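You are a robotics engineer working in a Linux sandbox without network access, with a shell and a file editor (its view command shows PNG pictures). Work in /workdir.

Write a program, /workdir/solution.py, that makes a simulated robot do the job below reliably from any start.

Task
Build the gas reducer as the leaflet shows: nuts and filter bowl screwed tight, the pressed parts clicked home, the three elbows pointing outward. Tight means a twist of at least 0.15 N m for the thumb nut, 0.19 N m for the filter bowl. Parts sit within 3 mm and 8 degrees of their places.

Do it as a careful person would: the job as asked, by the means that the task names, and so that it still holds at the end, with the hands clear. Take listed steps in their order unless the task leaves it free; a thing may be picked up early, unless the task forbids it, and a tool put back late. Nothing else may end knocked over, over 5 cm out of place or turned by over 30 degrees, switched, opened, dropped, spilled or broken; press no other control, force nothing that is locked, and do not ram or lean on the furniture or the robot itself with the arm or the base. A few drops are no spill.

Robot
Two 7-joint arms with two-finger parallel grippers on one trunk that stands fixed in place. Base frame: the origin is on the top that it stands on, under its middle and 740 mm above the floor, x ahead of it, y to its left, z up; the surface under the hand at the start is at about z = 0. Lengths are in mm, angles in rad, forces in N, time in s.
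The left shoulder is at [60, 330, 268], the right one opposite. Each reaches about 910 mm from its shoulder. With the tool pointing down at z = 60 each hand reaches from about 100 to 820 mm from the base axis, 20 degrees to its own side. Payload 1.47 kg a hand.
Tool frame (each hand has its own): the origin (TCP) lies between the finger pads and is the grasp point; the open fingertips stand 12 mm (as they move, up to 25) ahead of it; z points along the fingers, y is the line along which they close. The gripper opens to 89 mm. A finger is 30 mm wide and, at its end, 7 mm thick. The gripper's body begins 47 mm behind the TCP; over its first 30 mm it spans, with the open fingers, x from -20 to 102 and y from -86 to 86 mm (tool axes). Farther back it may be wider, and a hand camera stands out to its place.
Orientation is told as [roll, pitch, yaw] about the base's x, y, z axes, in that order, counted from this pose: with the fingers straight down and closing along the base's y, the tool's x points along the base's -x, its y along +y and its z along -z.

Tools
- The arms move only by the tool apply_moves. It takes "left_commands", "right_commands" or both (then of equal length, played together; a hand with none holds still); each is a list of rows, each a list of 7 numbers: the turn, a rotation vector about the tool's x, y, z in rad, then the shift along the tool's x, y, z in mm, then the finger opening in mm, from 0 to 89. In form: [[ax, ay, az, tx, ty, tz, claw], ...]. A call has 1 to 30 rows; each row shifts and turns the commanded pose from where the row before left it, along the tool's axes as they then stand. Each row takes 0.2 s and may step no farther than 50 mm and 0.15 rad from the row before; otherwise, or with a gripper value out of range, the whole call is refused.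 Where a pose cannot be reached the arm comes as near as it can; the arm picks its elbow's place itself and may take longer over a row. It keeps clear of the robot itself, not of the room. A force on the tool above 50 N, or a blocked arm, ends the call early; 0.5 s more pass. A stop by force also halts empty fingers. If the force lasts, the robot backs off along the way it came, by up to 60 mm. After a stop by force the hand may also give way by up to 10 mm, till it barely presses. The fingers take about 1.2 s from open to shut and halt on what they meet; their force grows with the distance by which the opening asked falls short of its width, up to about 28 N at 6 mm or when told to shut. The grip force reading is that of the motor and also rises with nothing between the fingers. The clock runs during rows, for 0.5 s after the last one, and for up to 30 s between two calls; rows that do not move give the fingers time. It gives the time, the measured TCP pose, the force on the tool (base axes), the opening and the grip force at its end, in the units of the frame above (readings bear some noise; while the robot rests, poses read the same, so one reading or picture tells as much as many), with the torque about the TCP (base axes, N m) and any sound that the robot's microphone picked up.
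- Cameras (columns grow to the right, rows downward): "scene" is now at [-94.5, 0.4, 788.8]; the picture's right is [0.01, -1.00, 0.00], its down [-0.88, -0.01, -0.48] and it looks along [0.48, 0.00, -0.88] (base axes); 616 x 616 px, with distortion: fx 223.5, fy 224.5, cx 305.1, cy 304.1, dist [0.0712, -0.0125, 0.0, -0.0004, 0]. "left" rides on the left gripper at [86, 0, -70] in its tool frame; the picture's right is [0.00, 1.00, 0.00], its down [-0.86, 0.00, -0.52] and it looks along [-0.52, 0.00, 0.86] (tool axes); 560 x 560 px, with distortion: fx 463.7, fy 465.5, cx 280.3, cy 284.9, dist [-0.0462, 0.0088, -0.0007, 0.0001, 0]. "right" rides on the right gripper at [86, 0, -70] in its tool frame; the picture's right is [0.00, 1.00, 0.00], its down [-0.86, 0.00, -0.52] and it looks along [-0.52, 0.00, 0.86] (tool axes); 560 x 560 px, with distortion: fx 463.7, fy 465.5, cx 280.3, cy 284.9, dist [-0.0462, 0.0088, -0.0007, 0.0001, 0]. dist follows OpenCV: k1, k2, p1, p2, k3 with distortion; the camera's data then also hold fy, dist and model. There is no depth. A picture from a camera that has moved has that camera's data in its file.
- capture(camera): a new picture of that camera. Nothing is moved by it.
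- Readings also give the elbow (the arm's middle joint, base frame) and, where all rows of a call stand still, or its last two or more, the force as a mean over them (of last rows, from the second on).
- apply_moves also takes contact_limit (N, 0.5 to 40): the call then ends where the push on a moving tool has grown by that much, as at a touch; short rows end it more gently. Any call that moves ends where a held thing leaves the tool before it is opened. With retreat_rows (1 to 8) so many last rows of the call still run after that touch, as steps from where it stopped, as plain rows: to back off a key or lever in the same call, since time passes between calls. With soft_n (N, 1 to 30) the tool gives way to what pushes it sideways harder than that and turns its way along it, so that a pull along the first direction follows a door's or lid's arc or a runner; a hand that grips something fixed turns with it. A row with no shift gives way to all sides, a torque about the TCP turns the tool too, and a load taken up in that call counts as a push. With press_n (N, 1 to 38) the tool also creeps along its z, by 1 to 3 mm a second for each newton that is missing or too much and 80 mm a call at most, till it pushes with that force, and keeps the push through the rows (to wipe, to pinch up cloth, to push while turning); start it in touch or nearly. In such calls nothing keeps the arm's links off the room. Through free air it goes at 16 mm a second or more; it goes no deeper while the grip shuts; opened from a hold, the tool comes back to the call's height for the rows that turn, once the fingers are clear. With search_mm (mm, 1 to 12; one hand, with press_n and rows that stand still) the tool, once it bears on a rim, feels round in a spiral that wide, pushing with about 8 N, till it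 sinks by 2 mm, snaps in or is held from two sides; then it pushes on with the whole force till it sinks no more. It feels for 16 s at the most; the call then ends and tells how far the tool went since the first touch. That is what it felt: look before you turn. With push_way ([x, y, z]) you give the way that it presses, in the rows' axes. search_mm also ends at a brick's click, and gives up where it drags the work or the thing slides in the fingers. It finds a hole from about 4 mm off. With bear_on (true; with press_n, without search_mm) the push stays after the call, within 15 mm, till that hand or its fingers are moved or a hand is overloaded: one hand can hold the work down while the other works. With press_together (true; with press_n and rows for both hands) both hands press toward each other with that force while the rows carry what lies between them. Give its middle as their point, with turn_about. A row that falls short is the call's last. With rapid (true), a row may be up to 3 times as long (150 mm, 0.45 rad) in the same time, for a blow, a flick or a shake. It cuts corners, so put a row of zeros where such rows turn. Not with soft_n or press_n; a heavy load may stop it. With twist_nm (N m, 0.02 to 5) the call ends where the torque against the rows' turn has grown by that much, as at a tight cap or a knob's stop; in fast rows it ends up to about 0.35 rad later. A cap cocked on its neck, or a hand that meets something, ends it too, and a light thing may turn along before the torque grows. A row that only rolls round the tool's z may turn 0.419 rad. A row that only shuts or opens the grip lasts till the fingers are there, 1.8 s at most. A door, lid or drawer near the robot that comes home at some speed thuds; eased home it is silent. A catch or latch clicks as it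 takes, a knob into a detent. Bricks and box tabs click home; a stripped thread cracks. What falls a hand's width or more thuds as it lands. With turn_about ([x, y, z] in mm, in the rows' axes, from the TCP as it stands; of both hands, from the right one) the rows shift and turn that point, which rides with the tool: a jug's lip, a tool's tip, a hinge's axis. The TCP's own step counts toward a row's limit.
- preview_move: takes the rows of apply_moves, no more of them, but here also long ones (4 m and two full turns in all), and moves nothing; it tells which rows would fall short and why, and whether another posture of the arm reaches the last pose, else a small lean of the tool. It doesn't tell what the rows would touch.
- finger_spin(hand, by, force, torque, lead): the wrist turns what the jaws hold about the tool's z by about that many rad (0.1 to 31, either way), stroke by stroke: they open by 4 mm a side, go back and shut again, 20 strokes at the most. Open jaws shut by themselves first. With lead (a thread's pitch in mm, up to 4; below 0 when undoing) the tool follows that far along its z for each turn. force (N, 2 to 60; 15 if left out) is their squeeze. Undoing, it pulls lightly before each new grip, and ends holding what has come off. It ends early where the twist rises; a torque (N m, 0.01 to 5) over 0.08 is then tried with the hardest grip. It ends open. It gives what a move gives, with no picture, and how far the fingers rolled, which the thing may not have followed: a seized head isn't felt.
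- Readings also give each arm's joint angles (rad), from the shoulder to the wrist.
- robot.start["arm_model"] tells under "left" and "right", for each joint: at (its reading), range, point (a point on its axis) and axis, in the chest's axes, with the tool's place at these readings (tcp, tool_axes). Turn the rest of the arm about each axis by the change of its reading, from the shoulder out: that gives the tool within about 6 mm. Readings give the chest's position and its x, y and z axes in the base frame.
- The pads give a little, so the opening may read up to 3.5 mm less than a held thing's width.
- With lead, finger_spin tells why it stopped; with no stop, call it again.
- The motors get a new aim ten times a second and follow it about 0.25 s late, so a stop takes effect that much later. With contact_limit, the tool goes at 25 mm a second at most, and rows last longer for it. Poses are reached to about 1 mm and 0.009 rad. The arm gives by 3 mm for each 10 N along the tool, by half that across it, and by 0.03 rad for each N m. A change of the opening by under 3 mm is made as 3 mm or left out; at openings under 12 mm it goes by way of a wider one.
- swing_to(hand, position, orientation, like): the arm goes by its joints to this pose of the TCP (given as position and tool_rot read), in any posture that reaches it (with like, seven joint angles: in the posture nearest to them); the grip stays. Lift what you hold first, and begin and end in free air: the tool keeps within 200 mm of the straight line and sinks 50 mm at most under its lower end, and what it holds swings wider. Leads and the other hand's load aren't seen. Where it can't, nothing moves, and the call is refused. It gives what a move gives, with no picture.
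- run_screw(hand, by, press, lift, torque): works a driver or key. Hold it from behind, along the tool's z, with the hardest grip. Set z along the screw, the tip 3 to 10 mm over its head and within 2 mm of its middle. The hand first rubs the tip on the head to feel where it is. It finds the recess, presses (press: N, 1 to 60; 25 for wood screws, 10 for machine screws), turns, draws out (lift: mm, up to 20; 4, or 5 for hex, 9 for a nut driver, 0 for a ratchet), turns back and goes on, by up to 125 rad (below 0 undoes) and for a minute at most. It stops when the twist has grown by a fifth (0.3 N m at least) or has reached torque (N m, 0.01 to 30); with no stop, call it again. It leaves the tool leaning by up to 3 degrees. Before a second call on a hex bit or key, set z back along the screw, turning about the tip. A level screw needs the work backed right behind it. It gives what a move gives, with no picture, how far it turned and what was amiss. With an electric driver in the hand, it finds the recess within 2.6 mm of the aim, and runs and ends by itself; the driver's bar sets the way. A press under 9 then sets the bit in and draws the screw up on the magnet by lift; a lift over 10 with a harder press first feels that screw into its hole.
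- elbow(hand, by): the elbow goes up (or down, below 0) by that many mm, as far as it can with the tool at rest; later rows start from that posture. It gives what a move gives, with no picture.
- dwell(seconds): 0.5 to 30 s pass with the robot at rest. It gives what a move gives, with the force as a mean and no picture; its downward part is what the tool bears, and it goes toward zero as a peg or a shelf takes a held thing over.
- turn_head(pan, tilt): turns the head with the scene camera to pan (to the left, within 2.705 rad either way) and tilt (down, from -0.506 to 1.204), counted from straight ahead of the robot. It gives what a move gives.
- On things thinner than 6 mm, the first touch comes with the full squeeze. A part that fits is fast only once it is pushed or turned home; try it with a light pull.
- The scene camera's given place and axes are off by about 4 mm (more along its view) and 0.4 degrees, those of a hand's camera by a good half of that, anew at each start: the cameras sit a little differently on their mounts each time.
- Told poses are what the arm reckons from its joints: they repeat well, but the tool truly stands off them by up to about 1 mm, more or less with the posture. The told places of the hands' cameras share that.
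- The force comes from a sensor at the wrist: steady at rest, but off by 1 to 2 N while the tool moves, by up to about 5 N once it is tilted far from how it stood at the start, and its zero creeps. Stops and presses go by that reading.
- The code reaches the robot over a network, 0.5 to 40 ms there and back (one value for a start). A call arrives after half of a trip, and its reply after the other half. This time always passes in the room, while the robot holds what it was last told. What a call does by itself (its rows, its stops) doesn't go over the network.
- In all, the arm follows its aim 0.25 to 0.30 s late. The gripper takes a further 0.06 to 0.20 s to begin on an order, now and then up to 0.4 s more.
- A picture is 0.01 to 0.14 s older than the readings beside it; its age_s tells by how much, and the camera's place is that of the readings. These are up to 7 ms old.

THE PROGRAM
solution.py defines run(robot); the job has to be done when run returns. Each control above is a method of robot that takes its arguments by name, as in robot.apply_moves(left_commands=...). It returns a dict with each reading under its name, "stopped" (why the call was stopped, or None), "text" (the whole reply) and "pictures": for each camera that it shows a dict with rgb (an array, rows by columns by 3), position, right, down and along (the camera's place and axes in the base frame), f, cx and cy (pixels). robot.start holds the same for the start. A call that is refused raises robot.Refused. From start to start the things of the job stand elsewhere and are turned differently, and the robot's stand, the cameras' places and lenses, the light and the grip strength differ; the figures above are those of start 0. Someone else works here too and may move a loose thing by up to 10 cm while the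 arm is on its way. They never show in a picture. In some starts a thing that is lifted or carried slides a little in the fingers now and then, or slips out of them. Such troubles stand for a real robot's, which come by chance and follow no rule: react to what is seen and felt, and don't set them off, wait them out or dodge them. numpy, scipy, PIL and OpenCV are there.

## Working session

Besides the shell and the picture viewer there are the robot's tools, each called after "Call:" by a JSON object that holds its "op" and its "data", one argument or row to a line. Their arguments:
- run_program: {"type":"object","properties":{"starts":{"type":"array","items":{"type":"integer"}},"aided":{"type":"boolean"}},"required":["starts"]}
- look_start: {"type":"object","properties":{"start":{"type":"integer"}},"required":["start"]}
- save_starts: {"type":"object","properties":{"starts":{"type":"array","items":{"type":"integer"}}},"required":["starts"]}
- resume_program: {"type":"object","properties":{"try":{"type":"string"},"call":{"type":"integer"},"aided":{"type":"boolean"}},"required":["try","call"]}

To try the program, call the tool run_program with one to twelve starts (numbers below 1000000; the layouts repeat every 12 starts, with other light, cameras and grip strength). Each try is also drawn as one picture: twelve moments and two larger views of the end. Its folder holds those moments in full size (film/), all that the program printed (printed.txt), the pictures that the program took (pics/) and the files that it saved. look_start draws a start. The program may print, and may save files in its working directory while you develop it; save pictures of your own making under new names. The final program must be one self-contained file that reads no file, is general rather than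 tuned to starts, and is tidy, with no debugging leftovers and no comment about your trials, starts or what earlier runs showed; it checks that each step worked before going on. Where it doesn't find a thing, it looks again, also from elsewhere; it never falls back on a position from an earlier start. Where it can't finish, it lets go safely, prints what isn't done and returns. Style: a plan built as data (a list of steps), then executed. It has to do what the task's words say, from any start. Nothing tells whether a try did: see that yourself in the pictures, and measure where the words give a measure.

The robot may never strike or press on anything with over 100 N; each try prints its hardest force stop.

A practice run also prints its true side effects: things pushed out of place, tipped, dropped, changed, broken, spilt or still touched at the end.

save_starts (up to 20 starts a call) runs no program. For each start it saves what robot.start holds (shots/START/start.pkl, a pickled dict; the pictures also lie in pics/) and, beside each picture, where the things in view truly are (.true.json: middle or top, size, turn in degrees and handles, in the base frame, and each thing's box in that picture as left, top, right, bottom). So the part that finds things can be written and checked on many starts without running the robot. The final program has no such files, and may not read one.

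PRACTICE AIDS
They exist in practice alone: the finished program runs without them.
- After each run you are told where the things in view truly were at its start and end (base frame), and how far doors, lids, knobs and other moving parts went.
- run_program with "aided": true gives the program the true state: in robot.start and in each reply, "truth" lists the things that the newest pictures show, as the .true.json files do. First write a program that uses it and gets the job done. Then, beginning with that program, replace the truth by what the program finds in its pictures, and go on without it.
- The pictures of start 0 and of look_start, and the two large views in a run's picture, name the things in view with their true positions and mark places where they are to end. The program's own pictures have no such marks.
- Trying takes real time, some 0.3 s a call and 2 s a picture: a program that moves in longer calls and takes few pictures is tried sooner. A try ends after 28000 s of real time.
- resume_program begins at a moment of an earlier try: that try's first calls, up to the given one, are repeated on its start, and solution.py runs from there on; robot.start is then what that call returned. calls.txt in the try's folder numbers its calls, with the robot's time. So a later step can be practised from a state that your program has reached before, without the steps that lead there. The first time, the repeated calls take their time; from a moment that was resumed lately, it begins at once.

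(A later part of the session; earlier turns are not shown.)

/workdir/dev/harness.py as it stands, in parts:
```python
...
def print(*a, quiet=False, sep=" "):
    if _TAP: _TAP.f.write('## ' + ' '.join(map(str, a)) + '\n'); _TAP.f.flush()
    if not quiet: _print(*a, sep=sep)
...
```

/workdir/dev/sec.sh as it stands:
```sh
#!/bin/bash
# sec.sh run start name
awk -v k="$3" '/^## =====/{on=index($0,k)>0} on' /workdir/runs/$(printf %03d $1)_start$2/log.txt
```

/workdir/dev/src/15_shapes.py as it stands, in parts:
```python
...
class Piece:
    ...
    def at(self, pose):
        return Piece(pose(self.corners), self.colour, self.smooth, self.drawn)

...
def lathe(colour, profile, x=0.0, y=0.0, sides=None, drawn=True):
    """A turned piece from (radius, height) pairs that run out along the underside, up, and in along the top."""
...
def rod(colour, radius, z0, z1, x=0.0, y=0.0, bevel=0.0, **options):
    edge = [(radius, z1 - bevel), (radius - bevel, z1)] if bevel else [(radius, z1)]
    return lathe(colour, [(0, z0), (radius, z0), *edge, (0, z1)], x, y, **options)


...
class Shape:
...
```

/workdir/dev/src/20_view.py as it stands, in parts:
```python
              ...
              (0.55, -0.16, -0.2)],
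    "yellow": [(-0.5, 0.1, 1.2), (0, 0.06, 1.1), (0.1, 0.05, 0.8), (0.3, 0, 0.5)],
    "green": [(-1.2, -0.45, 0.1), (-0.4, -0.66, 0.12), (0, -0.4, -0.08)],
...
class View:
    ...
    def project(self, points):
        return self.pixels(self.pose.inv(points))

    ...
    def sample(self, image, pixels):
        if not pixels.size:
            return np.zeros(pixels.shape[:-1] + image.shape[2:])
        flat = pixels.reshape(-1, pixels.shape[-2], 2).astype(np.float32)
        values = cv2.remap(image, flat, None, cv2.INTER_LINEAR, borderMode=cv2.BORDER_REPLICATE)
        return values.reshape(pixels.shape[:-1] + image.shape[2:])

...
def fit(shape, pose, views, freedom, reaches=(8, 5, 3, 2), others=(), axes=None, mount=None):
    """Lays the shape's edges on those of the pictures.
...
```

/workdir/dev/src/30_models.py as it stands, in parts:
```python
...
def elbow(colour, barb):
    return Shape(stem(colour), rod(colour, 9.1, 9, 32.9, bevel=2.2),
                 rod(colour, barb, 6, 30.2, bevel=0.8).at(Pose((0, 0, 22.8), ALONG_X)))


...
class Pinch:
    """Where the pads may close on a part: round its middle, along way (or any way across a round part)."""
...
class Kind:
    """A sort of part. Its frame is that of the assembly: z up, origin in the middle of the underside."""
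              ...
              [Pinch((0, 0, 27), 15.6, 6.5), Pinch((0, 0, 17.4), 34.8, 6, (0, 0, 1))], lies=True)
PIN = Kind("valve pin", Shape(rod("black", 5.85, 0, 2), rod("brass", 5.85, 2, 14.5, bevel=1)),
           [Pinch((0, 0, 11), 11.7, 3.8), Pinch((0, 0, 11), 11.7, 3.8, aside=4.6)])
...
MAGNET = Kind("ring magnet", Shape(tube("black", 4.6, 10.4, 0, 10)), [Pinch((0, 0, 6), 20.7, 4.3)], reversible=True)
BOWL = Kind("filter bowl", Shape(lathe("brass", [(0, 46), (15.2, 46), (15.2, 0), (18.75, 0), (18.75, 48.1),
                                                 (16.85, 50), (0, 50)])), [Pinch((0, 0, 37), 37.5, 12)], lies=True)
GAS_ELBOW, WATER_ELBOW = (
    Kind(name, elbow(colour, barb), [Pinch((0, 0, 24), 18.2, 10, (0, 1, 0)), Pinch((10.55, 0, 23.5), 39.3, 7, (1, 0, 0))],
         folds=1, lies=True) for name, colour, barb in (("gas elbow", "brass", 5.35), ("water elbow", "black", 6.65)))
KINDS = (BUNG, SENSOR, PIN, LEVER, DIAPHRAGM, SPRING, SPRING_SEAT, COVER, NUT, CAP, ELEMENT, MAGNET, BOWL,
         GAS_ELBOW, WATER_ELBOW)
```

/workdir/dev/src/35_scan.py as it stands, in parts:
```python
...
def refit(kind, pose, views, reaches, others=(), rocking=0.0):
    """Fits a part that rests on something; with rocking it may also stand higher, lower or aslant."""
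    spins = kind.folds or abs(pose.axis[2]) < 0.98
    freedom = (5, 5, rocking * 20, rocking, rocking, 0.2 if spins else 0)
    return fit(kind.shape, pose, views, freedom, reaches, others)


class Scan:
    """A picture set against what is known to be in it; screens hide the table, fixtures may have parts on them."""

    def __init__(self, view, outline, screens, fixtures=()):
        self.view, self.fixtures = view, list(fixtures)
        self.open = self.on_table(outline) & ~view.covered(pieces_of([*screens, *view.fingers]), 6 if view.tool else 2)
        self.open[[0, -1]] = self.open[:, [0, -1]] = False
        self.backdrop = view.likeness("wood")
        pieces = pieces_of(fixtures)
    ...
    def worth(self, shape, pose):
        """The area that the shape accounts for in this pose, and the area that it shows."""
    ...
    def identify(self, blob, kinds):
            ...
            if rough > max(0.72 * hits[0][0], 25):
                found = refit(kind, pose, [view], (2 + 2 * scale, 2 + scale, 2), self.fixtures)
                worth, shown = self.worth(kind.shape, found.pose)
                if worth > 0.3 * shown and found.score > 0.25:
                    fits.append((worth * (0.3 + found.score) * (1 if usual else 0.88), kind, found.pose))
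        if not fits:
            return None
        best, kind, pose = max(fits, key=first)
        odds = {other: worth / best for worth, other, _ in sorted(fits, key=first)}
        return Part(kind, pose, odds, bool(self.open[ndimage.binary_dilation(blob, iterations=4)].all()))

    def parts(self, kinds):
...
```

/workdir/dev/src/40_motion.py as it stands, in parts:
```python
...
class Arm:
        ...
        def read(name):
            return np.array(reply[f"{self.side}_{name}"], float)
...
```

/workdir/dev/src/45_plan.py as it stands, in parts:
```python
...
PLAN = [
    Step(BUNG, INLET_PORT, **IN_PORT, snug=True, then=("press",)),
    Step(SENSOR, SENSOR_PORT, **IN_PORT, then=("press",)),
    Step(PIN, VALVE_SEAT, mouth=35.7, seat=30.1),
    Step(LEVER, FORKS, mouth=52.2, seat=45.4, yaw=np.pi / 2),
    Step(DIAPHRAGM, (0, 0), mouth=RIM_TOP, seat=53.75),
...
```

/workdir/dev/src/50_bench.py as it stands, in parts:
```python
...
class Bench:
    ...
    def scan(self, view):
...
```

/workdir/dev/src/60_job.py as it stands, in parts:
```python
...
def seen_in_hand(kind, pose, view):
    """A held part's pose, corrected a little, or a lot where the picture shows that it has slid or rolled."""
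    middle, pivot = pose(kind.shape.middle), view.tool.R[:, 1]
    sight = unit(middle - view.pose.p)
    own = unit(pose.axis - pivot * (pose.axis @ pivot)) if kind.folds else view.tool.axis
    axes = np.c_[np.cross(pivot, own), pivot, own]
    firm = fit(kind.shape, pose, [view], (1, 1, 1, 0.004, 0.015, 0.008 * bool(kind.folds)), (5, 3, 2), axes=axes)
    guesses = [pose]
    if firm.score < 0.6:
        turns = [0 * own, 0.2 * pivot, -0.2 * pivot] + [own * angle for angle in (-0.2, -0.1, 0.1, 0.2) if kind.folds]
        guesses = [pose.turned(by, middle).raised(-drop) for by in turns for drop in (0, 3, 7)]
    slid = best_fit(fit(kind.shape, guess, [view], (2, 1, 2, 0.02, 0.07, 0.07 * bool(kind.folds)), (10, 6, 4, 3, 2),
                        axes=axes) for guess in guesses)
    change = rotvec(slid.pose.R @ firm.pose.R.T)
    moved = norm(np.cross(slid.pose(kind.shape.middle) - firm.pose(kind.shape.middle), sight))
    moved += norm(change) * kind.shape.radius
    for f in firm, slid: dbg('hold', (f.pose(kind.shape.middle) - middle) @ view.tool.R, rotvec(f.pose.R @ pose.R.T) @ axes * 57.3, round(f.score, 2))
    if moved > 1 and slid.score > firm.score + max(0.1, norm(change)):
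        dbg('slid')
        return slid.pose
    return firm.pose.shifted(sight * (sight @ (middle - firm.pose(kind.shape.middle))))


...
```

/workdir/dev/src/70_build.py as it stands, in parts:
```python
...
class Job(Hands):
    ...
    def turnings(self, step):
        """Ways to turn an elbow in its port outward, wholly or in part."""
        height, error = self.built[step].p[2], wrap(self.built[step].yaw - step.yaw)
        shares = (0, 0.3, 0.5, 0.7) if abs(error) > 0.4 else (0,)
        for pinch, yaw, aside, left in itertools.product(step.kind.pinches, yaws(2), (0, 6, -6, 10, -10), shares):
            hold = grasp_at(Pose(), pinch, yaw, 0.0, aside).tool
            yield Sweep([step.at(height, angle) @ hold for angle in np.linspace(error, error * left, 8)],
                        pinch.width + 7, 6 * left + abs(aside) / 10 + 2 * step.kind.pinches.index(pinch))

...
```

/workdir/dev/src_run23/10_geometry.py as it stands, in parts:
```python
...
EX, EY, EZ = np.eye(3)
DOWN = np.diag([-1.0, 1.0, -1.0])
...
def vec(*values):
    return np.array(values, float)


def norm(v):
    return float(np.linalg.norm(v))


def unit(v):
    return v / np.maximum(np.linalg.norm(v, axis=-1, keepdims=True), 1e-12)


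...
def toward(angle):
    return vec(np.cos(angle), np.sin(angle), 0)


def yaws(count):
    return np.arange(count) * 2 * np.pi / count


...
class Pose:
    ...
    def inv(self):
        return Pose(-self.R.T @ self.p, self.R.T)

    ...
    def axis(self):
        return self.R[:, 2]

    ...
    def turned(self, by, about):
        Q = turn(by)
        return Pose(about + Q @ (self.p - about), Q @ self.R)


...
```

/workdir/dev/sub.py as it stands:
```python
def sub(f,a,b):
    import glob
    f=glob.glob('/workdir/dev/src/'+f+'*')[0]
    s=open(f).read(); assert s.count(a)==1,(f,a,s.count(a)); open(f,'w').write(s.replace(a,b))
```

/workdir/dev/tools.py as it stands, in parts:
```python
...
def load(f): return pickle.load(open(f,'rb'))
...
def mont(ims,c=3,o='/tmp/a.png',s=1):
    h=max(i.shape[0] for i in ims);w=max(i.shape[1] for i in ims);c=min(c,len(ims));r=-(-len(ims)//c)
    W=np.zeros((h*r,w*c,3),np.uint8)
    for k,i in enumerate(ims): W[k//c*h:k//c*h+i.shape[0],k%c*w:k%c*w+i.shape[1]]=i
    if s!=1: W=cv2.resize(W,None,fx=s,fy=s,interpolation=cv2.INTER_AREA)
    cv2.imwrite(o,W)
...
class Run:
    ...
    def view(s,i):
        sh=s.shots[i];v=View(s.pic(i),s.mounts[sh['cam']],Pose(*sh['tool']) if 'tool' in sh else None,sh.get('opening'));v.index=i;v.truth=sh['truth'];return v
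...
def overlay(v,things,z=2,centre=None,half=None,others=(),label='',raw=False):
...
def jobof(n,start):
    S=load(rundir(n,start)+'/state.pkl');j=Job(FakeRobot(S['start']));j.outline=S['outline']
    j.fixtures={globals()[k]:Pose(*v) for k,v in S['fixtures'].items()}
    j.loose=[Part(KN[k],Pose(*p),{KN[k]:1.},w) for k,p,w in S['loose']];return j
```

View /tmp/a.png

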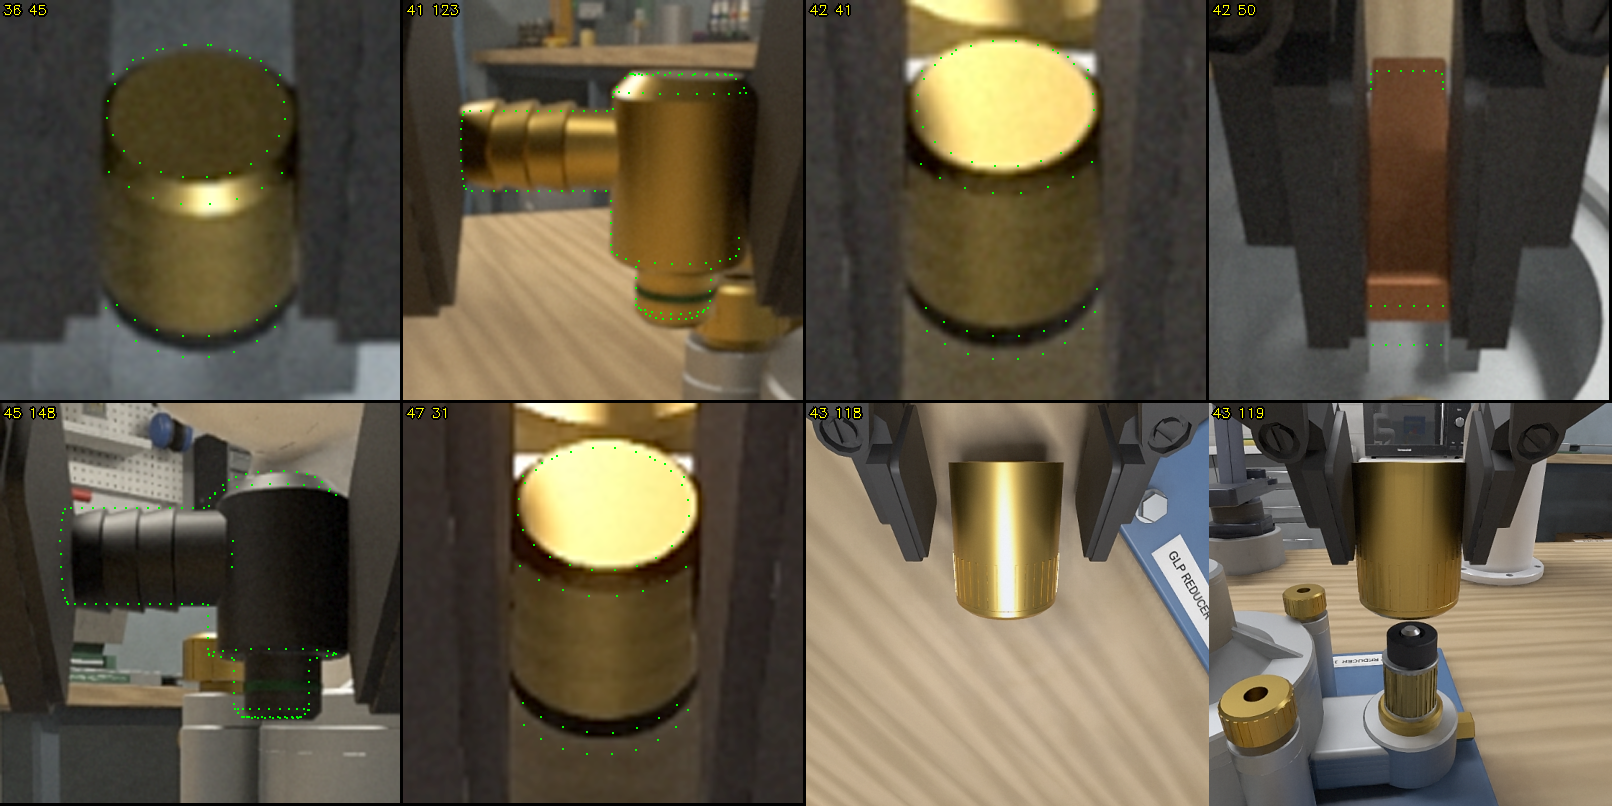

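```bash
cd /workdir && cat > /tmp/t.py <<'EOF'
exec(open('/workdir/dev/tools.py').read())
H=load('/tmp/holds28.pkl');ims=[];G=[]
for s,pic,name,p,R in H:
    if name=='valve pin':
        r=Run(28,s);v=r.view(pic-1);G.append(([v,r.view(pic-2)],v.tool@Pose(p,R)))
    if name!='filter bowl': continue
    r=Run(28,s);vs=[r.view(pic-k) for k in(3,2,1)];pose=vs[2].tool@Pose(p,R);sh=BOWL.shape
    pose=refit(BOWL,pose,vs[1:],(8,5,3)).pose;o=[]
    for v in vs:
        fs=[refit(BOWL,q,[v],(6,4,2)) for q in(pose,pose.turned(EZ*np.pi,pose(sh.middle)))]
        o.append(' '.join(f'{f.score:.2f}({f.shown:.0f})' for f in fs)+f' look {unit(vs[0].pose.p*0+v.pose.p-pose(sh.middle))@pose.axis:.2f}')
    print(s,pic,*o,sep=' | ')
    ims.append(overlay(vs[0],[(sh,pose)],z=1.5,centre=pose(sh.middle),half=80,label=f'{s} {pic}'))
mont(ims,7)
for r0,h0,H0,b in((5.85,2,14.5,1),(5.2,2,14.5,1),(5.2,2,14.5,.8),(5.3,1.7,14.5,.8),(5.3,1.7,14.2,.8),(5.0,2,14.2,.8),(5.85,1.2,14,.8),(5.85,1.2,13.5,.8)):
    sh=Shape(rod("black", r0, 0, h0), rod("brass", 5.85, h0, H0, bevel=b))
    fs=[fit(sh,p,vs,(3,3,.5,0,0,0),(8,5,3,2,2)) for vs,p in G]
    print(r0,h0,H0,b,np.mean([f.score for f in fs]).round(3),np.array([f.pose.p[2] for f in fs]).round(1))
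EOF
python3 /tmp/t.py
```

```text
36 | 124 | 0.80(722) 0.69(617) look -0.51 | 0.69(938) 0.51(793) look -0.47 | 0.66(1370) 0.45(1256) look -0.68
36 | 128 | 0.74(720) 0.67(618) look -0.50 | 0.88(563) 0.70(562) look -0.06 | 0.88(844) 0.62(845) look -0.09
37 | 112 | 0.80(718) 0.71(611) look -0.52 | 0.90(560) 0.67(554) look 0.04 | 0.91(827) 0.62(812) look 0.06
39 | 118 | 0.88(600) 0.65(697) look 0.52 | 0.79(980) 0.60(963) look 0.84 | 0.92(1092) 0.47(1207) look 0.98
41 | 116 | 0.75(729) 0.65(622) look -0.50 | 0.81(582) 0.53(571) look 0.14 | 0.79(859) 0.54(828) look 0.20
43 | 119 | 0.70(618) 0.73(721) look 0.52 | 0.64(686) 0.61(577) look 0.14 | 0.59(1012) 0.55(839) look 0.22
43 | 126 | 0.80(627) 0.43(733) look 0.52 | 0.76(952) 0.52(805) look -0.47 | 0.62(1347) 0.38(1228) look -0.68
43 | 130 | 0.84(715) 0.75(615) look -0.52 | 0.89(686) 0.67(859) look 0.15 | 0.91(863) 0.57(831) look 0.20
44 | 123 | 0.89(612) 0.47(720) look 0.52 | 0.90(572) 0.62(561) look 0.13 | 0.89(823) 0.58(798) look 0.20
45 | 121 | 0.70(719) 0.62(613) look -0.48 | 0.70(927) 0.59(784) look -0.46 | 0.55(1343) 0.59(1239) look -0.66
45 | 125 | 0.77(722) 0.46(612) look -0.52 | 0.83(592) 0.57(581) look 0.11 | 0.88(867) 0.57(841) look 0.17
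46 | 112 | 0.86(616) 0.63(713) look 0.52 | 0.73(928) 0.50(790) look -0.48 | 0.67(1339) 0.37(1228) look -0.68
46 | 116 | 0.83(708) 0.73(609) look -0.52 | 0.87(660) 0.65(827) look 0.14 | 0.82(823) 0.54(798) look 0.19
47 | 106 | 0.85(723) 0.74(617) look -0.53 | 0.70(1008) 0.49(922) look -0.65 | 0.69(1495) 0.41(1398) look -0.87
47 | 110 | 0.82(721) 0.72(616) look -0.52 | 0.88(675) 0.67(845) look 0.14 | 0.90(837) 0.59(811) look 0.20
5.85 2 14.5 1 0.711 [ 0.   0.2 -0.   0.1  0.3 -0.   0.4  0.1 -0.2  0.1 -0.2]
5.2 2 14.5 1 0.789 [-0.2  0.1 -0.1  0.1  0.3 -0.   0.3  0.1 -0.3  0.1 -0.2]
5.2 2 14.5 0.8 0.793 [-0.2  0.  -0.2 -0.   0.1 -0.1  0.2  0.  -0.4 -0.  -0.2]
5.3 1.7 14.5 0.8 0.808 [-0.2 -0.1 -0.3 -0.1 -0.  -0.1  0.2  0.  -0.5  0.  -0.2]
5.3 1.7 14.2 0.8 0.804 [-0.1  0.1 -0.1  0.1  0.2  0.   0.4  0.1 -0.3  0.1 -0.1]
5.0 2 14.2 0.8 0.799 [-0.1  0.2 -0.   0.1  0.2  0.1  0.4  0.1 -0.3  0.1 -0.1]
5.85 1.2 14 0.8 0.776 [ 0.1  0.2 -0.   0.2  0.3  0.1  0.5  0.1 -0.3  0.1 -0. ]
5.85 1.2 13.5 0.8 0.805 [ 0.1  0.2  0.   0.1  0.4  0.1  0.4  0.2 -0.3  0.2 -0.1]
```

View /tmp/a.png

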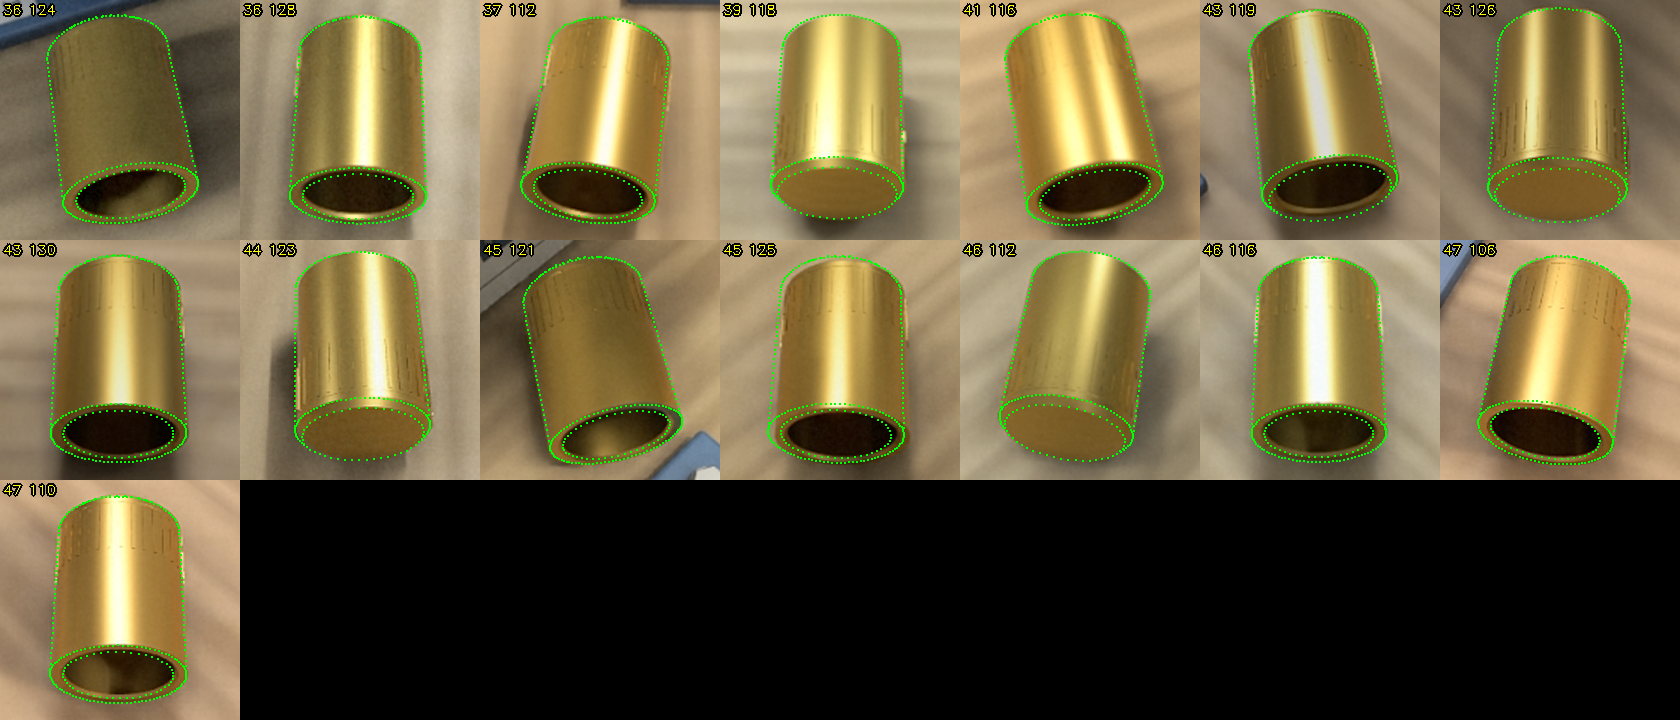

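```bash
cd /workdir && cat > /tmp/p1.py <<'EOF'
exec(open('/workdir/dev/sub.py').read())
sub('30','rod("black", 5.85, 0, 2), rod("brass", 5.85, 2, 14.5, bevel=1)','rod("black", 5.3, 0, 1.7), rod("brass", 5.85, 1.7, 14.3, bevel=0.8)')
sub('30','''Shape(lathe("brass", [(0, 46), (15.2, 46), (15.2, 0), (18.75, 0), (18.75, 48.1),
                                                 (16.85, 50), (0, 50)])), [Pinch((0, 0, 37), 37.5, 12)], lies=True)''','''Shape(lathe("brass", [(0, 46), (15.2, 46), (15.2, 0), (18.75, 0), (18.75, 48.1),
                                                 (16.85, 50), (16, 50)]), lathe("lit brass", [(16, 50), (0, 50)], drawn=False)),
            [Pinch((0, 0, 37), 37.5, 12)], lies=True)''')
sub('20','''    "yellow":''','''    "lit brass": [(-0.8, 0.25, 0.8), (-0.5, 0.07, 0.48), (0.2, 0.05, 0.44), (0.45, -0.13, 0.2)],
    "yellow":''')
sub('60','max(0.1, norm(change))','max(0.1, 0.7 * norm(change))')
EOF
python3 /tmp/p1.py; cat > /tmp/t.py <<'EOF'
exec(open('/workdir/dev/tools.py').read())
def dbg(*a):pass
H=load('/tmp/holds28.pkl')
for s,pic,name,p,R in H:
    if name!='filter bowl': continue
    r=Run(28,s);j=jobof(28,s);vs=[r.view(pic-k) for k in(3,2,1)];pose=vs[2].tool@Pose(p,R);sh=BOWL.shape;v=vs[0]
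    pose=refit(BOWL,pose,vs[1:],(8,5,3)).pose;sc=j.scan(v)
    fs=[refit(BOWL,q,[v],(6,4,2)) for q in(pose,pose.turned(EZ*np.pi,pose(sh.middle)))]
    w=[sc.worth(sh,f.pose)[0]*(.3+f.score) for f in fs]
    got=[round(float(q.pose.axis@pose.axis)) for q in sc.parts(KINDS) if q.kind is BOWL]
    print(s,pic,round(w[1]/w[0],2),got,end=' | ')
EOF
python3 /tmp/t.py; dev/sec.sh 28 45 "water elbow" | grep -E '^##|capture' | grep -vE '## (body|hold|width|press)' | sed -E 's/^[0-9]+ tNone capture.*#/#/' | cut -c1-150 | tr '\n' ' ' | sed 's/## /\n/g' | head -90
```

```text
36 124 0.87 [1] | 36 128 0.85 [1] | 37 112 0.86 [1] | 39 118 0.82 [1] | 41 116 0.87 [1] | 43 119 1.09 [-1] | 43 126 0.61 [1] | 43 130 0.9 [1] | 44 123 0.61 [1] | 45 121 0.87 [1] | 45 125 0.66 [1] | 46 112 0.8 [1] | 46 116 0.83 [1] | 47 106 0.88 [1] | 47 110 0.84 [1] | 
===== water elbow #138  
seen water elbow[455. -87.]0 ring magnet[323. -29.]1 
no move 10 
move right yaw -1.4 tilt -0.3 open 53.3 to [ 448. -225.    9.] yaw -2.27 tries 1 price 19.7 effort 0.1 sprawl 0.59 0.54 #139  
there [-2.5  -1.44  0.  ] 0.71 0.72 #140  
there [-0.25  1.34  0.  ] 0.58 0.68 
between [452.81 -88.39   7.42] up [-0.07  1.   -0.01] off [-0.32 -0.33  0.18] 
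water elbow: the water elbow slipped out of the fingers 
===== water elbow #141  
seen water elbow[327. -23.]0 water elbow[476. -81.]-1 #142  
seen water elbow[476. -82.]-1 
no move 0 
no move 0 
no move 0 
no move 0 #143  
there [ 0.1  -1.31  0.  ] 0.72 0.62 #144  
seen water elbow[439. -48.]0 water elbow[320. -18.]0? #145  
seen water elbow[439. -49.]0 water elbow[326. -24.]0? 
move right yaw -0.12 tilt 0.6 open 47.3 to [366.  21.  34.] yaw -3.8 tries 1 price 18.8 effort 1.2 sprawl 0.43 0.14 #146  
there [-0.57 -0.87  0.  ] 0.82 0.79 #147  
there [-0.08 -0.15  0.  ] 0.73 0.85 
between [438.95 -49.85   6.5 ] up [-0.08  1.    0.02] off [-0.15 -0.01  0.06] #148  
touch True [0.43 0.28 8.02] 
search [-4.07  4.6   2.57] ): it sank and bears again, or is held from two sides; the com 
search [-3.56  4.93  0.82] ): it sank and bears again, or is held from two sides; the com 
relaxed [-3.56  4.93  0.82] [0.9 1.1 0.7] #149  
measure 1 [-0.97  1.49  1.88] [ 2.5  -0.76] yaw -37.5 0.59 642 #150  #151  
measure 1 [-0.24  0.76  2.17] [0.03 0.06] yaw -5.9 0.65 544 #152  #153  
measure 1 [-0.06 -0.14  1.03] [0.21 0.07] yaw -0.2 0.58 650 #154  
top 1.33 #155  
measure 1 [ 0.08 -0.12  0.15] [ 0.18 -0.11] yaw -0.8 0.67 643 
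===== water elbow #156  
seen water elbow[326. -24.]0 
no move 0 
no move 0 
no move 0 #157  
there [0.67 5.1  0.  ] 0.57 0.56 
water elbow: the water elbow is no longer where it was 
===== water elbow #158  
seen water elbow[326. -22.]0 
no move 0 
no move 0 
no move 0 #159  
there [-0.31 -1.64  0.  ] 0.59 0.65 #160  
seen water elbow[328. -25.]0 #161  
seen water elbow[328. -25.]0 
no move 0 
no move 0 
no move 0 #162  
there [-0.63  0.    0.  ] 0.6 0.59 #163  
seen water elbow[338. -21.]0 #164  
seen water elbow[337. -23.]0 
no move 0 
no move 0 
no move 0 #165  
there [ 1.78 -0.02  0.  ] 0.61 0.6 #166  
seen water elbow[348. -26.]0 
no move 0 
no move 0 
no move 0 #167  
there [-0.73  1.13  0.  ] 0.71 0.8 #168  
seen water elbow[359. -45.]-1 
no move 0 
no move 0 
no move 0 
no move 0 #169  
there [-0.37  0.05  0.  ] 0.66 0.63 
water elbow: no grip was found for the water elbow 
===== water elbow #170  
seen water elbow[361. -46.]-1 #171  
seen water elbow[361. -44.]-1 
no move 0 
no move 0 
no move 0 
no move 0 #172  
there [-2.94  0.43  0.  ] 0.68 0.64 #173  
seen water elbow[359. -46.]-1 #174  
seen water elbow[359. -45.]-1 
no move 0 
no move 0 
no move 0 
no move 0 #175  
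there [-0.62 -0.92  0.  ] 0.63 0.57 #176  
seen water elbow[367. -71.]0 
move left yaw -4.28 tilt 0.6 open 47.3 to [323.  20.  36.] yaw 0.0 tries 1 price 16.9 effort 0.7 sprawl 0.14 0.83 #177  
there [ 0.1  -0.47  0.  ] 0.73 0.8 #178  
there [0.16 0.11 0.  ] 0.65 0.79 
between [367.48 -71.65   8.3 ] up [-0.07 -1.    0.  ] off [-0.4  -0.63  0.06] #179  
touch True [0.16 0.19 0.33] 
```

```bash
cd /workdir && dev/sec.sh 28 45 "water elbow" | grep -B1 "'press_n':4" | sed -E "s/,'push_way':[^}]*//; s/ q\[.*\] / /" | cut -c1-210; cat > /tmp/t.py <<'EOF'
exec(open('/workdir/dev/tools.py').read())
r=Run(28,45);j=jobof(28,45);ims=[]
def dbg(*a):pass
j.built={s:s.at(s.seat) for s in PLAN[:-1]}
for k in(156,158,160,163,166,168,171,173):
    v=r.view(k);ps=j.scan(v).parts(KINDS)
    ims.append(overlay(v,[p.thing for p in ps],z=1.7,centre=vec(345,-30,10),half=125,label=str(k)))
mont(ims,4)
EOF
python3 /tmp/t.py
```

```text
736 t2072.7 apply_moves {'left':(8,[0.0,0.0,-0.0,-0.12,-0.25,9.23],0.0),'contact_limit':3} -> [471.5,-83.0,58.5] [0.0,-0.002,-3.138] [1.5,1.3,0.8] [-0.2,0.25,0.0] 0.0 22.4 stopped in row 8 (left hand): the forc
737 t2078.1 apply_moves {'left':(24,[0.0,0.0,0.0,-40.0,-0.14,0.08],0.0),'press_n':4} -> [430.9,-82.9,43.7] [-0.002,0.0,-3.138] [1.8,1.3,0.2] [-0.19,0.27,0.0] 0.0 22.6 
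--
826 t2255.5 apply_moves {'right':(8,[0.0,0.0,0.0,-0.05,0.4,8.71],0.0),'contact_limit':3} -> [328.7,-26.9,43.9] [0.0,-0.002,-0.785] [-1.4,-1.3,0.3] [0.1,-0.2,0.01] 0.0 22.4 stopped in row 6 (right hand): the for
827 t2261.1 apply_moves {'right':(25,[0.0,0.0,0.0,-40.0,-0.02,0.08],0.0),'press_n':4} -> [357.1,-55.2,36.4] [0.0,-0.002,-0.785] [-1.4,-0.7,0.1] [0.1,-0.22,0.01] 0.0 22.2 
--
842 t2295.4 apply_moves {'left':(8,[-0.0,0.0,-0.0,0.33,0.19,8.4],0.0),'contact_limit':3} -> [330.6,-29.9,43.4] [-0.002,-0.002,2.361] [1.7,1.1,0.3] [-0.19,0.22,0.0] 0.0 20.5 stopped in row 6 (left hand): the for
843 t2301.0 apply_moves {'left':(25,[0.0,0.0,0.0,40.0,0.19,-0.08],0.0),'press_n':4} -> [360.2,-59.0,40.1] [0.0,0.0,2.363] [2.9,0.5,2.5] [-0.26,0.26,0.01] 0.0 20.0 
--
864 t2349.5 apply_moves {'right':(8,[-0.0,-0.0,0.0,0.18,-0.3,8.81],0.0),'contact_limit':3} -> [337.7,-27.6,43.6] [-0.005,-0.005,1.958] [-1.2,-1.0,0.2] [0.11,-0.18,0.01] 0.0 21.6 stopped in row 5 (right hand): t
865 t2354.9 apply_moves {'right':(24,[0.0,0.0,0.0,40.0,-0.22,-0.2],0.0),'press_n':4} -> [352.7,-64.6,34.3] [-0.002,0.0,1.96] [-0.8,-1.3,0.0] [0.18,-0.14,0.01] 0.0 20.2 
--
879 t2392.7 apply_moves {'left':(8,[0.0,0.0,0.0,-0.93,0.36,9.21],0.0),'contact_limit':3} -> [346.2,-31.0,43.3] [0.0,-0.002,-1.178] [2.1,1.5,0.4] [-0.23,0.3,0.0] 0.0 21.0 stopped in row 7 (left hand): the force 
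880 t2398.1 apply_moves {'left':(24,[0.0,0.0,0.0,-40.0,-0.0,0.08],0.0),'press_n':4} -> [361.0,-67.3,35.9] [0.0,0.004,-1.178] [1.7,1.6,0.2] [-0.24,0.25,0.0] 0.0 20.5 
--
892 t2442.1 apply_moves {'right':(8,[-0.0,0.0,0.0,-0.26,0.16,9.13],0.0),'contact_limit':3} -> [354.6,-45.6,58.7] [0.009,0.004,-0.786] [-1.3,-0.2,0.6] [0.02,-0.2,0.0] 0.0 21.3 stopped in row 7 (right hand): the 
893 t2447.6 apply_moves {'right':(25,[0.0,0.0,0.0,-40.0,0.03,-0.16],0.0),'press_n':4} -> [382.4,-73.8,35.3] [0.007,0.002,-0.784] [-1.0,-0.8,0.2] [0.1,-0.17,0.01] 0.0 20.9 
--
907 t2489.2 apply_moves {'right':(8,[-0.0,-0.0,0.0,0.29,5.89,6.99],0.0),'contact_limit':3} -> [362.6,-51.4,56.8] [-0.602,0.004,-2.356] [-1.7,-1.3,0.6] [0.11,-0.26,-0.17] 0.0 17.6 stopped in row 8 (right hand): 
908 t2494.8 apply_moves {'right':(25,[0.0,0.0,0.0,-0.01,32.97,-22.65],0.0),'press_n':4} -> [391.1,-80.9,29.6] [-0.606,-0.004,-2.356] [-1.7,-0.8,0.3] [0.07,-0.24,-0.14] 0.0 18.0 
--
928 t2556.7 apply_moves {'left':(8,[0.0,0.0,0.0,-0.09,-0.33,9.03],0.0),'contact_limit':3} -> [356.0,-46.3,58.4] [0.0,0.009,2.358] [2.4,1.6,0.6] [-0.22,0.36,-0.02] 0.0 22.7 stopped in row 8 (left hand): the forc
929 t2562.2 apply_moves {'left':(25,[0.0,0.0,0.0,40.0,0.07,0.36],0.0),'press_n':4} -> [384.5,-75.2,39.3] [0.0,0.011,2.358] [1.9,2.1,5.0] [-0.14,0.35,-0.01] 0.0 22.5 
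```

View /tmp/a.png

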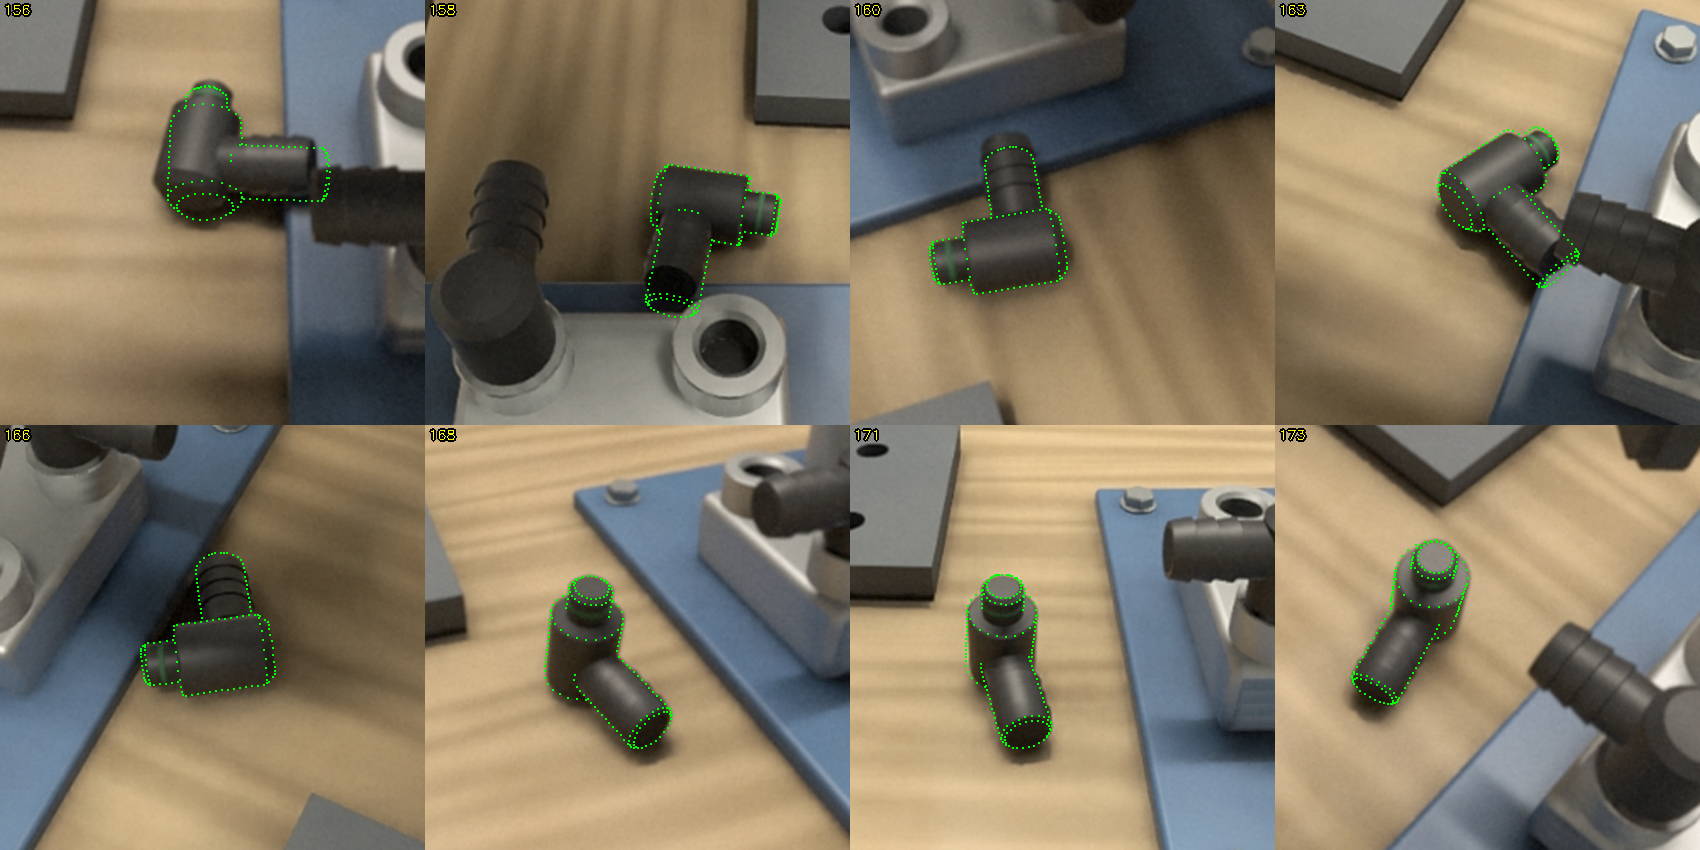

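```bash
cd /workdir && cat > /tmp/p1.py <<'EOF'
exec(open('/workdir/dev/sub.py').read())
sub('30','''(16.85, 50), (16, 50)]), lathe("lit brass", [(16, 50), (0, 50)], drawn=False)),
            [Pinch((0, 0, 37), 37.5, 12)], lies=True)''','''(16.85, 50), (0, 50)])),
            [Pinch((0, 0, 37), 37.5, 12), Pinch((0, 0, 25), 50, 6, (0, 0, 1))], lies=True)''')
sub('20','''    "lit brass": [(-0.8, 0.25, 0.8), (-0.5, 0.07, 0.48), (0.2, 0.05, 0.44), (0.45, -0.13, 0.2)],
''','')
sub('30','''GAS_ELBOW, WATER_ELBOW = (
    Kind(name, elbow(colour, barb), [Pinch((0, 0, 24), 18.2, 10, (0, 1, 0)), Pinch((10.55, 0, 23.5), 39.3, 7, (1, 0, 0))],
         folds=1, lies=True) for name, colour, barb in (("gas elbow", "brass", 5.35), ("water elbow", "black", 6.65)))
''','''ELBOW_PINCHES = [Pinch((0, 0, 24), 18.2, 10, (0, 1, 0)), Pinch((10.55, 0, 23.5), 39.3, 7, (1, 0, 0)),
                 Pinch((0, 0, 16.45), 32.9, 6, (0, 0, 1))]
GAS_ELBOW = Kind("gas elbow", elbow("brass", 5.35), ELBOW_PINCHES, folds=1, lies=True)
WATER_ELBOW = Kind("water elbow", elbow("black", 6.65), ELBOW_PINCHES, folds=1, lies=True)
''')
sub('70','itertools.product(step.kind.pinches, yaws(2)','itertools.product(step.kind.pinches[:2], yaws(2)')
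sub('35','''class Scan:''','''def shows_hollow(view, pose):
    """Whether what is taken for the bowl's closed end is so much darker than its rim that it must be the open one."""
    ring = np.array([toward(angle) for angle in yaws(24)])
    inside, rim = (np.median(view.sample(view.soft, view.project(pose(ring * radius + 2 * BOWL.shape.middle)))[:, 0])
                   for radius in (9, 17))
    return unit(view.pose.p - pose.p) @ pose.axis > 0.3 and inside < 0.6 * rim


class Scan:''')
sub('35','''        odds = {other''','''        if kind is BOWL and shows_hollow(view, pose):
            pose = refit(kind, pose @ Pose(2 * kind.shape.middle, DOWN), [view], (2 + scale, 2), self.fixtures).pose
        odds = {other''')
EOF
python3 /tmp/p1.py; cat > /tmp/t.py <<'EOF'
exec(open('/workdir/dev/tools.py').read())
def dbg(*a):pass
H=load('/tmp/holds28.pkl')
for s,pic,name,p,R in H:
    if name!='filter bowl': continue
    r=Run(28,s);j=jobof(28,s);vs=[r.view(pic-k) for k in(3,2,1)];pose=vs[2].tool@Pose(p,R);sh=BOWL.shape;v=vs[0]
    pose=refit(BOWL,pose,vs[1:],(8,5,3)).pose;sc=j.scan(v)
    fs=[refit(BOWL,q,[v],(6,4,2)) for q in(pose,pose.turned(EZ*np.pi,pose(sh.middle)))]
    got=[round(float(q.pose.axis@pose.axis)) for q in sc.parts(KINDS) if q.kind is BOWL]
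    print(s,pic,[int(shows_hollow(v,f.pose)) for f in fs],got,end=' | ')
print()
for k in KINDS: print(k.name,[r[2].round(2).tolist() for r in k.rests])
EOF
python3 /tmp/t.py; for s in 39 41 43 45; do grep -B2 'slipped out' runs/028_start$s/log.txt | grep -v preview | sed -E "s/ q\[[^]]*\]//" | cut -c1-230; done
```

```text
36 124 [0, 0] [1] | 36 128 [0, 1] [1] | 37 112 [0, 1] [1] | 39 118 [0, 0] [1] | 41 116 [0, 1] [1] | 43 119 [1, 0] [-1] | 43 126 [0, 0] [1] | 43 130 [0, 1] [1] | 44 123 [0, 0] [1] | 45 121 [0, 1] [1] | 45 125 [0, 1] [1] | 46 112 [0, 0] [1] | 46 116 [0, 0] [1] | 47 106 [0, 1] [1] | 47 110 [0, 0] [1] | 
inlet bung [[-1.0, -0.0, 0.0], [0.0, 0.0, -1.0], [0.0, 0.0, 1.0]]
temperature sensor [[-1.0, 0.0, -0.04], [0.0, 0.0, -1.0], [0.0, 0.0, 1.0]]
valve pin [[-1.0, -0.0, -0.0], [0.0, 0.0, 1.0], [0.0, 0.0, -1.0]]
valve lever [[0.0, 0.0, 1.0], [0.0, 0.0, -1.0], [-0.25, -0.97, 0.0], [-0.25, 0.97, 0.0], [0.84, -0.55, 0.0], [0.84, 0.55, 0.0], [1.0, 0.0, 0.0], [-1.0, 0.0, 0.0]]
diaphragm [[0.0, 0.0, 1.0], [0.0, 0.0, -1.0], [-0.56, -0.0, -0.83]]
main spring [[-1.0, 0.0, 0.0], [0.0, 0.0, 1.0]]
spring seat [[0.0, 0.0, -1.0], [0.0, 0.0, 1.0], [-0.74, -0.0, 0.68], [-1.0, 0.0, 0.0]]
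cover [[0.0, 0.0, 1.0], [-0.77, 0.0, -0.64], [-0.47, -0.41, -0.78], [-0.47, 0.41, -0.78], [0.0, 0.0, -1.0]]
thumb nut [[0.0, 0.0, -1.0], [0.0, 0.0, 1.0], [-0.68, -0.0, 0.73], [-1.0, 0.0, -0.0]]
adjuster cap [[0.0, 0.0, -1.0], [0.0, 0.0, 1.0], [-1.0, 0.0, 0.0]]
filter element [[-1.0, 0.0, 0.0], [0.0, 0.0, 1.0]]
ring magnet [[0.0, 0.0, 1.0], [-1.0, -0.0, 0.0]]
filter bowl [[-1.0, -0.0, -0.0], [0.0, 0.0, -1.0], [0.0, 0.0, 1.0]]
gas elbow [[-0.13, -0.99, 0.0], [-0.13, 0.99, 0.0], [-0.21, -0.03, -0.98], [0.99, 0.13, 0.0], [0.7, -0.09, -0.71], [-1.0, 0.0, 0.0]]
water elbow [[-0.08, 1.0, 0.0], [-0.08, -1.0, 0.0], [-0.15, 0.02, -0.99], [0.99, 0.13, 0.0], [0.7, -0.09, -0.71], [-1.0, 0.0, 0.0]]
## width -1.8
325 t581.4 apply_moves {'left':(4,[-0.0,-0.0,-0.01,0.02,-0.22,-64.99],12.100000000000001)} -> [368.2,-78.7,94.2] [0.002,-0.004,1.834] [0.0,0.1,0.9] [-0.01,0.01,-0.01] 12.4 0.0 stopped in row 4 (left hand): the held thing left the 
## thumb nut: the thumb nut slipped out of the fingers
304 t541.9 apply_moves {'left':(14,[0.0,0.0,-0.23,-202.1,239.61,-47.98],29.4)} -> [381.5,354.7,158.0] [-0.002,0.0,-2.531] [-0.6,0.8,-0.2] [-0.11,-0.1,-0.01] 29.2 0.0 stopped in row 5 (left hand): the held thing left the tool; the 
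## cover: the cover slipped out of the fingers
--
748 t2003.4 apply_moves {'right':(30,[-0.15,-1.17,1.3,62.37,-264.27,189.33],31.299999999999997)} -> [456.9,-187.4,143.5] [-0.538,0.447,-2.686] [0.9,0.2,-0.1] [0.0,0.1,0.1] 30.8 0.0 heard: thud | stopped in row 10 (right hand): the
## water elbow: the water elbow slipped out of the fingers
473 t1400.5 apply_moves {'left':(16,[-0.0,0.0,0.0,-115.82,-371.29,-63.74],12.7)} -> [351.2,-49.0,155.6] [0.004,0.002,2.621] [0.0,-0.3,-0.3] [0.05,-0.01,0.02] 12.5 0.0 heard: thud | stopped in row 9 (left hand): the held thing left
## adjuster cap: the adjuster cap slipped out of the fingers
## width 0.3
721 t2026.7 apply_moves {'right':(4,[0.0,0.0,0.0,-19.02,0.45,-61.86],31.299999999999997)} -> [454.1,-91.6,94.4] [-0.002,-0.302,-1.4] [-1.3,0.0,0.6] [0.02,-0.19,0.06] 31.6 0.0 stopped in row 4 (right hand): the held thing left the 
## water elbow: the water elbow slipped out of the fingers
```

```bash
cd /workdir && cat > /tmp/t.py <<'EOF'
exec(open('/workdir/dev/tools.py').read())
H=load('/tmp/holds28.pkl')
for s,pic,name,p,R in H:
    if name!='filter bowl': continue
    r=Run(28,s);vs=[r.view(pic-k) for k in(3,2,1)];pose=vs[2].tool@Pose(p,R);sh=BOWL.shape;v=vs[0]
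    pose=refit(BOWL,pose,vs[1:],(8,5,3)).pose
    op=(v.pose.p-pose.p)@pose.axis<0
    if op: pose=pose@Pose(2*sh.middle,DOWN)
    pose=refit(BOWL,pose,[v],(6,4,2)).pose
    P,N,_,_=sh.patches;face=(unit(pose.inv(v.pose.p)-P)*N).sum(1)>.3;rad=np.linalg.norm(P[:,:2],axis=1)
    a,b=(v.sample(v.soft,v.project(pose(P[face&m])))[:,0] for m in((rad<13)&(P[:,2]>49),rad>18))
    print(s,pic,'open' if op else 'shut',round(np.percentile(a,25)/np.median(b),2),end=' | ')
EOF
python3 /tmp/t.py
```

```text
36 124 open 0.59 | 36 128 open 0.22 | 37 112 open 0.19 | 39 118 shut 0.62 | 41 116 open 0.15 | 43 119 shut 0.17 | 43 126 shut 0.92 | 43 130 open 0.13 | 44 123 shut 0.71 | 45 121 open 0.58 | 45 125 open 0.14 | 46 112 shut 0.81 | 46 116 open 0.22 | 47 106 open 0.14 | 47 110 open 0.27 | 
```

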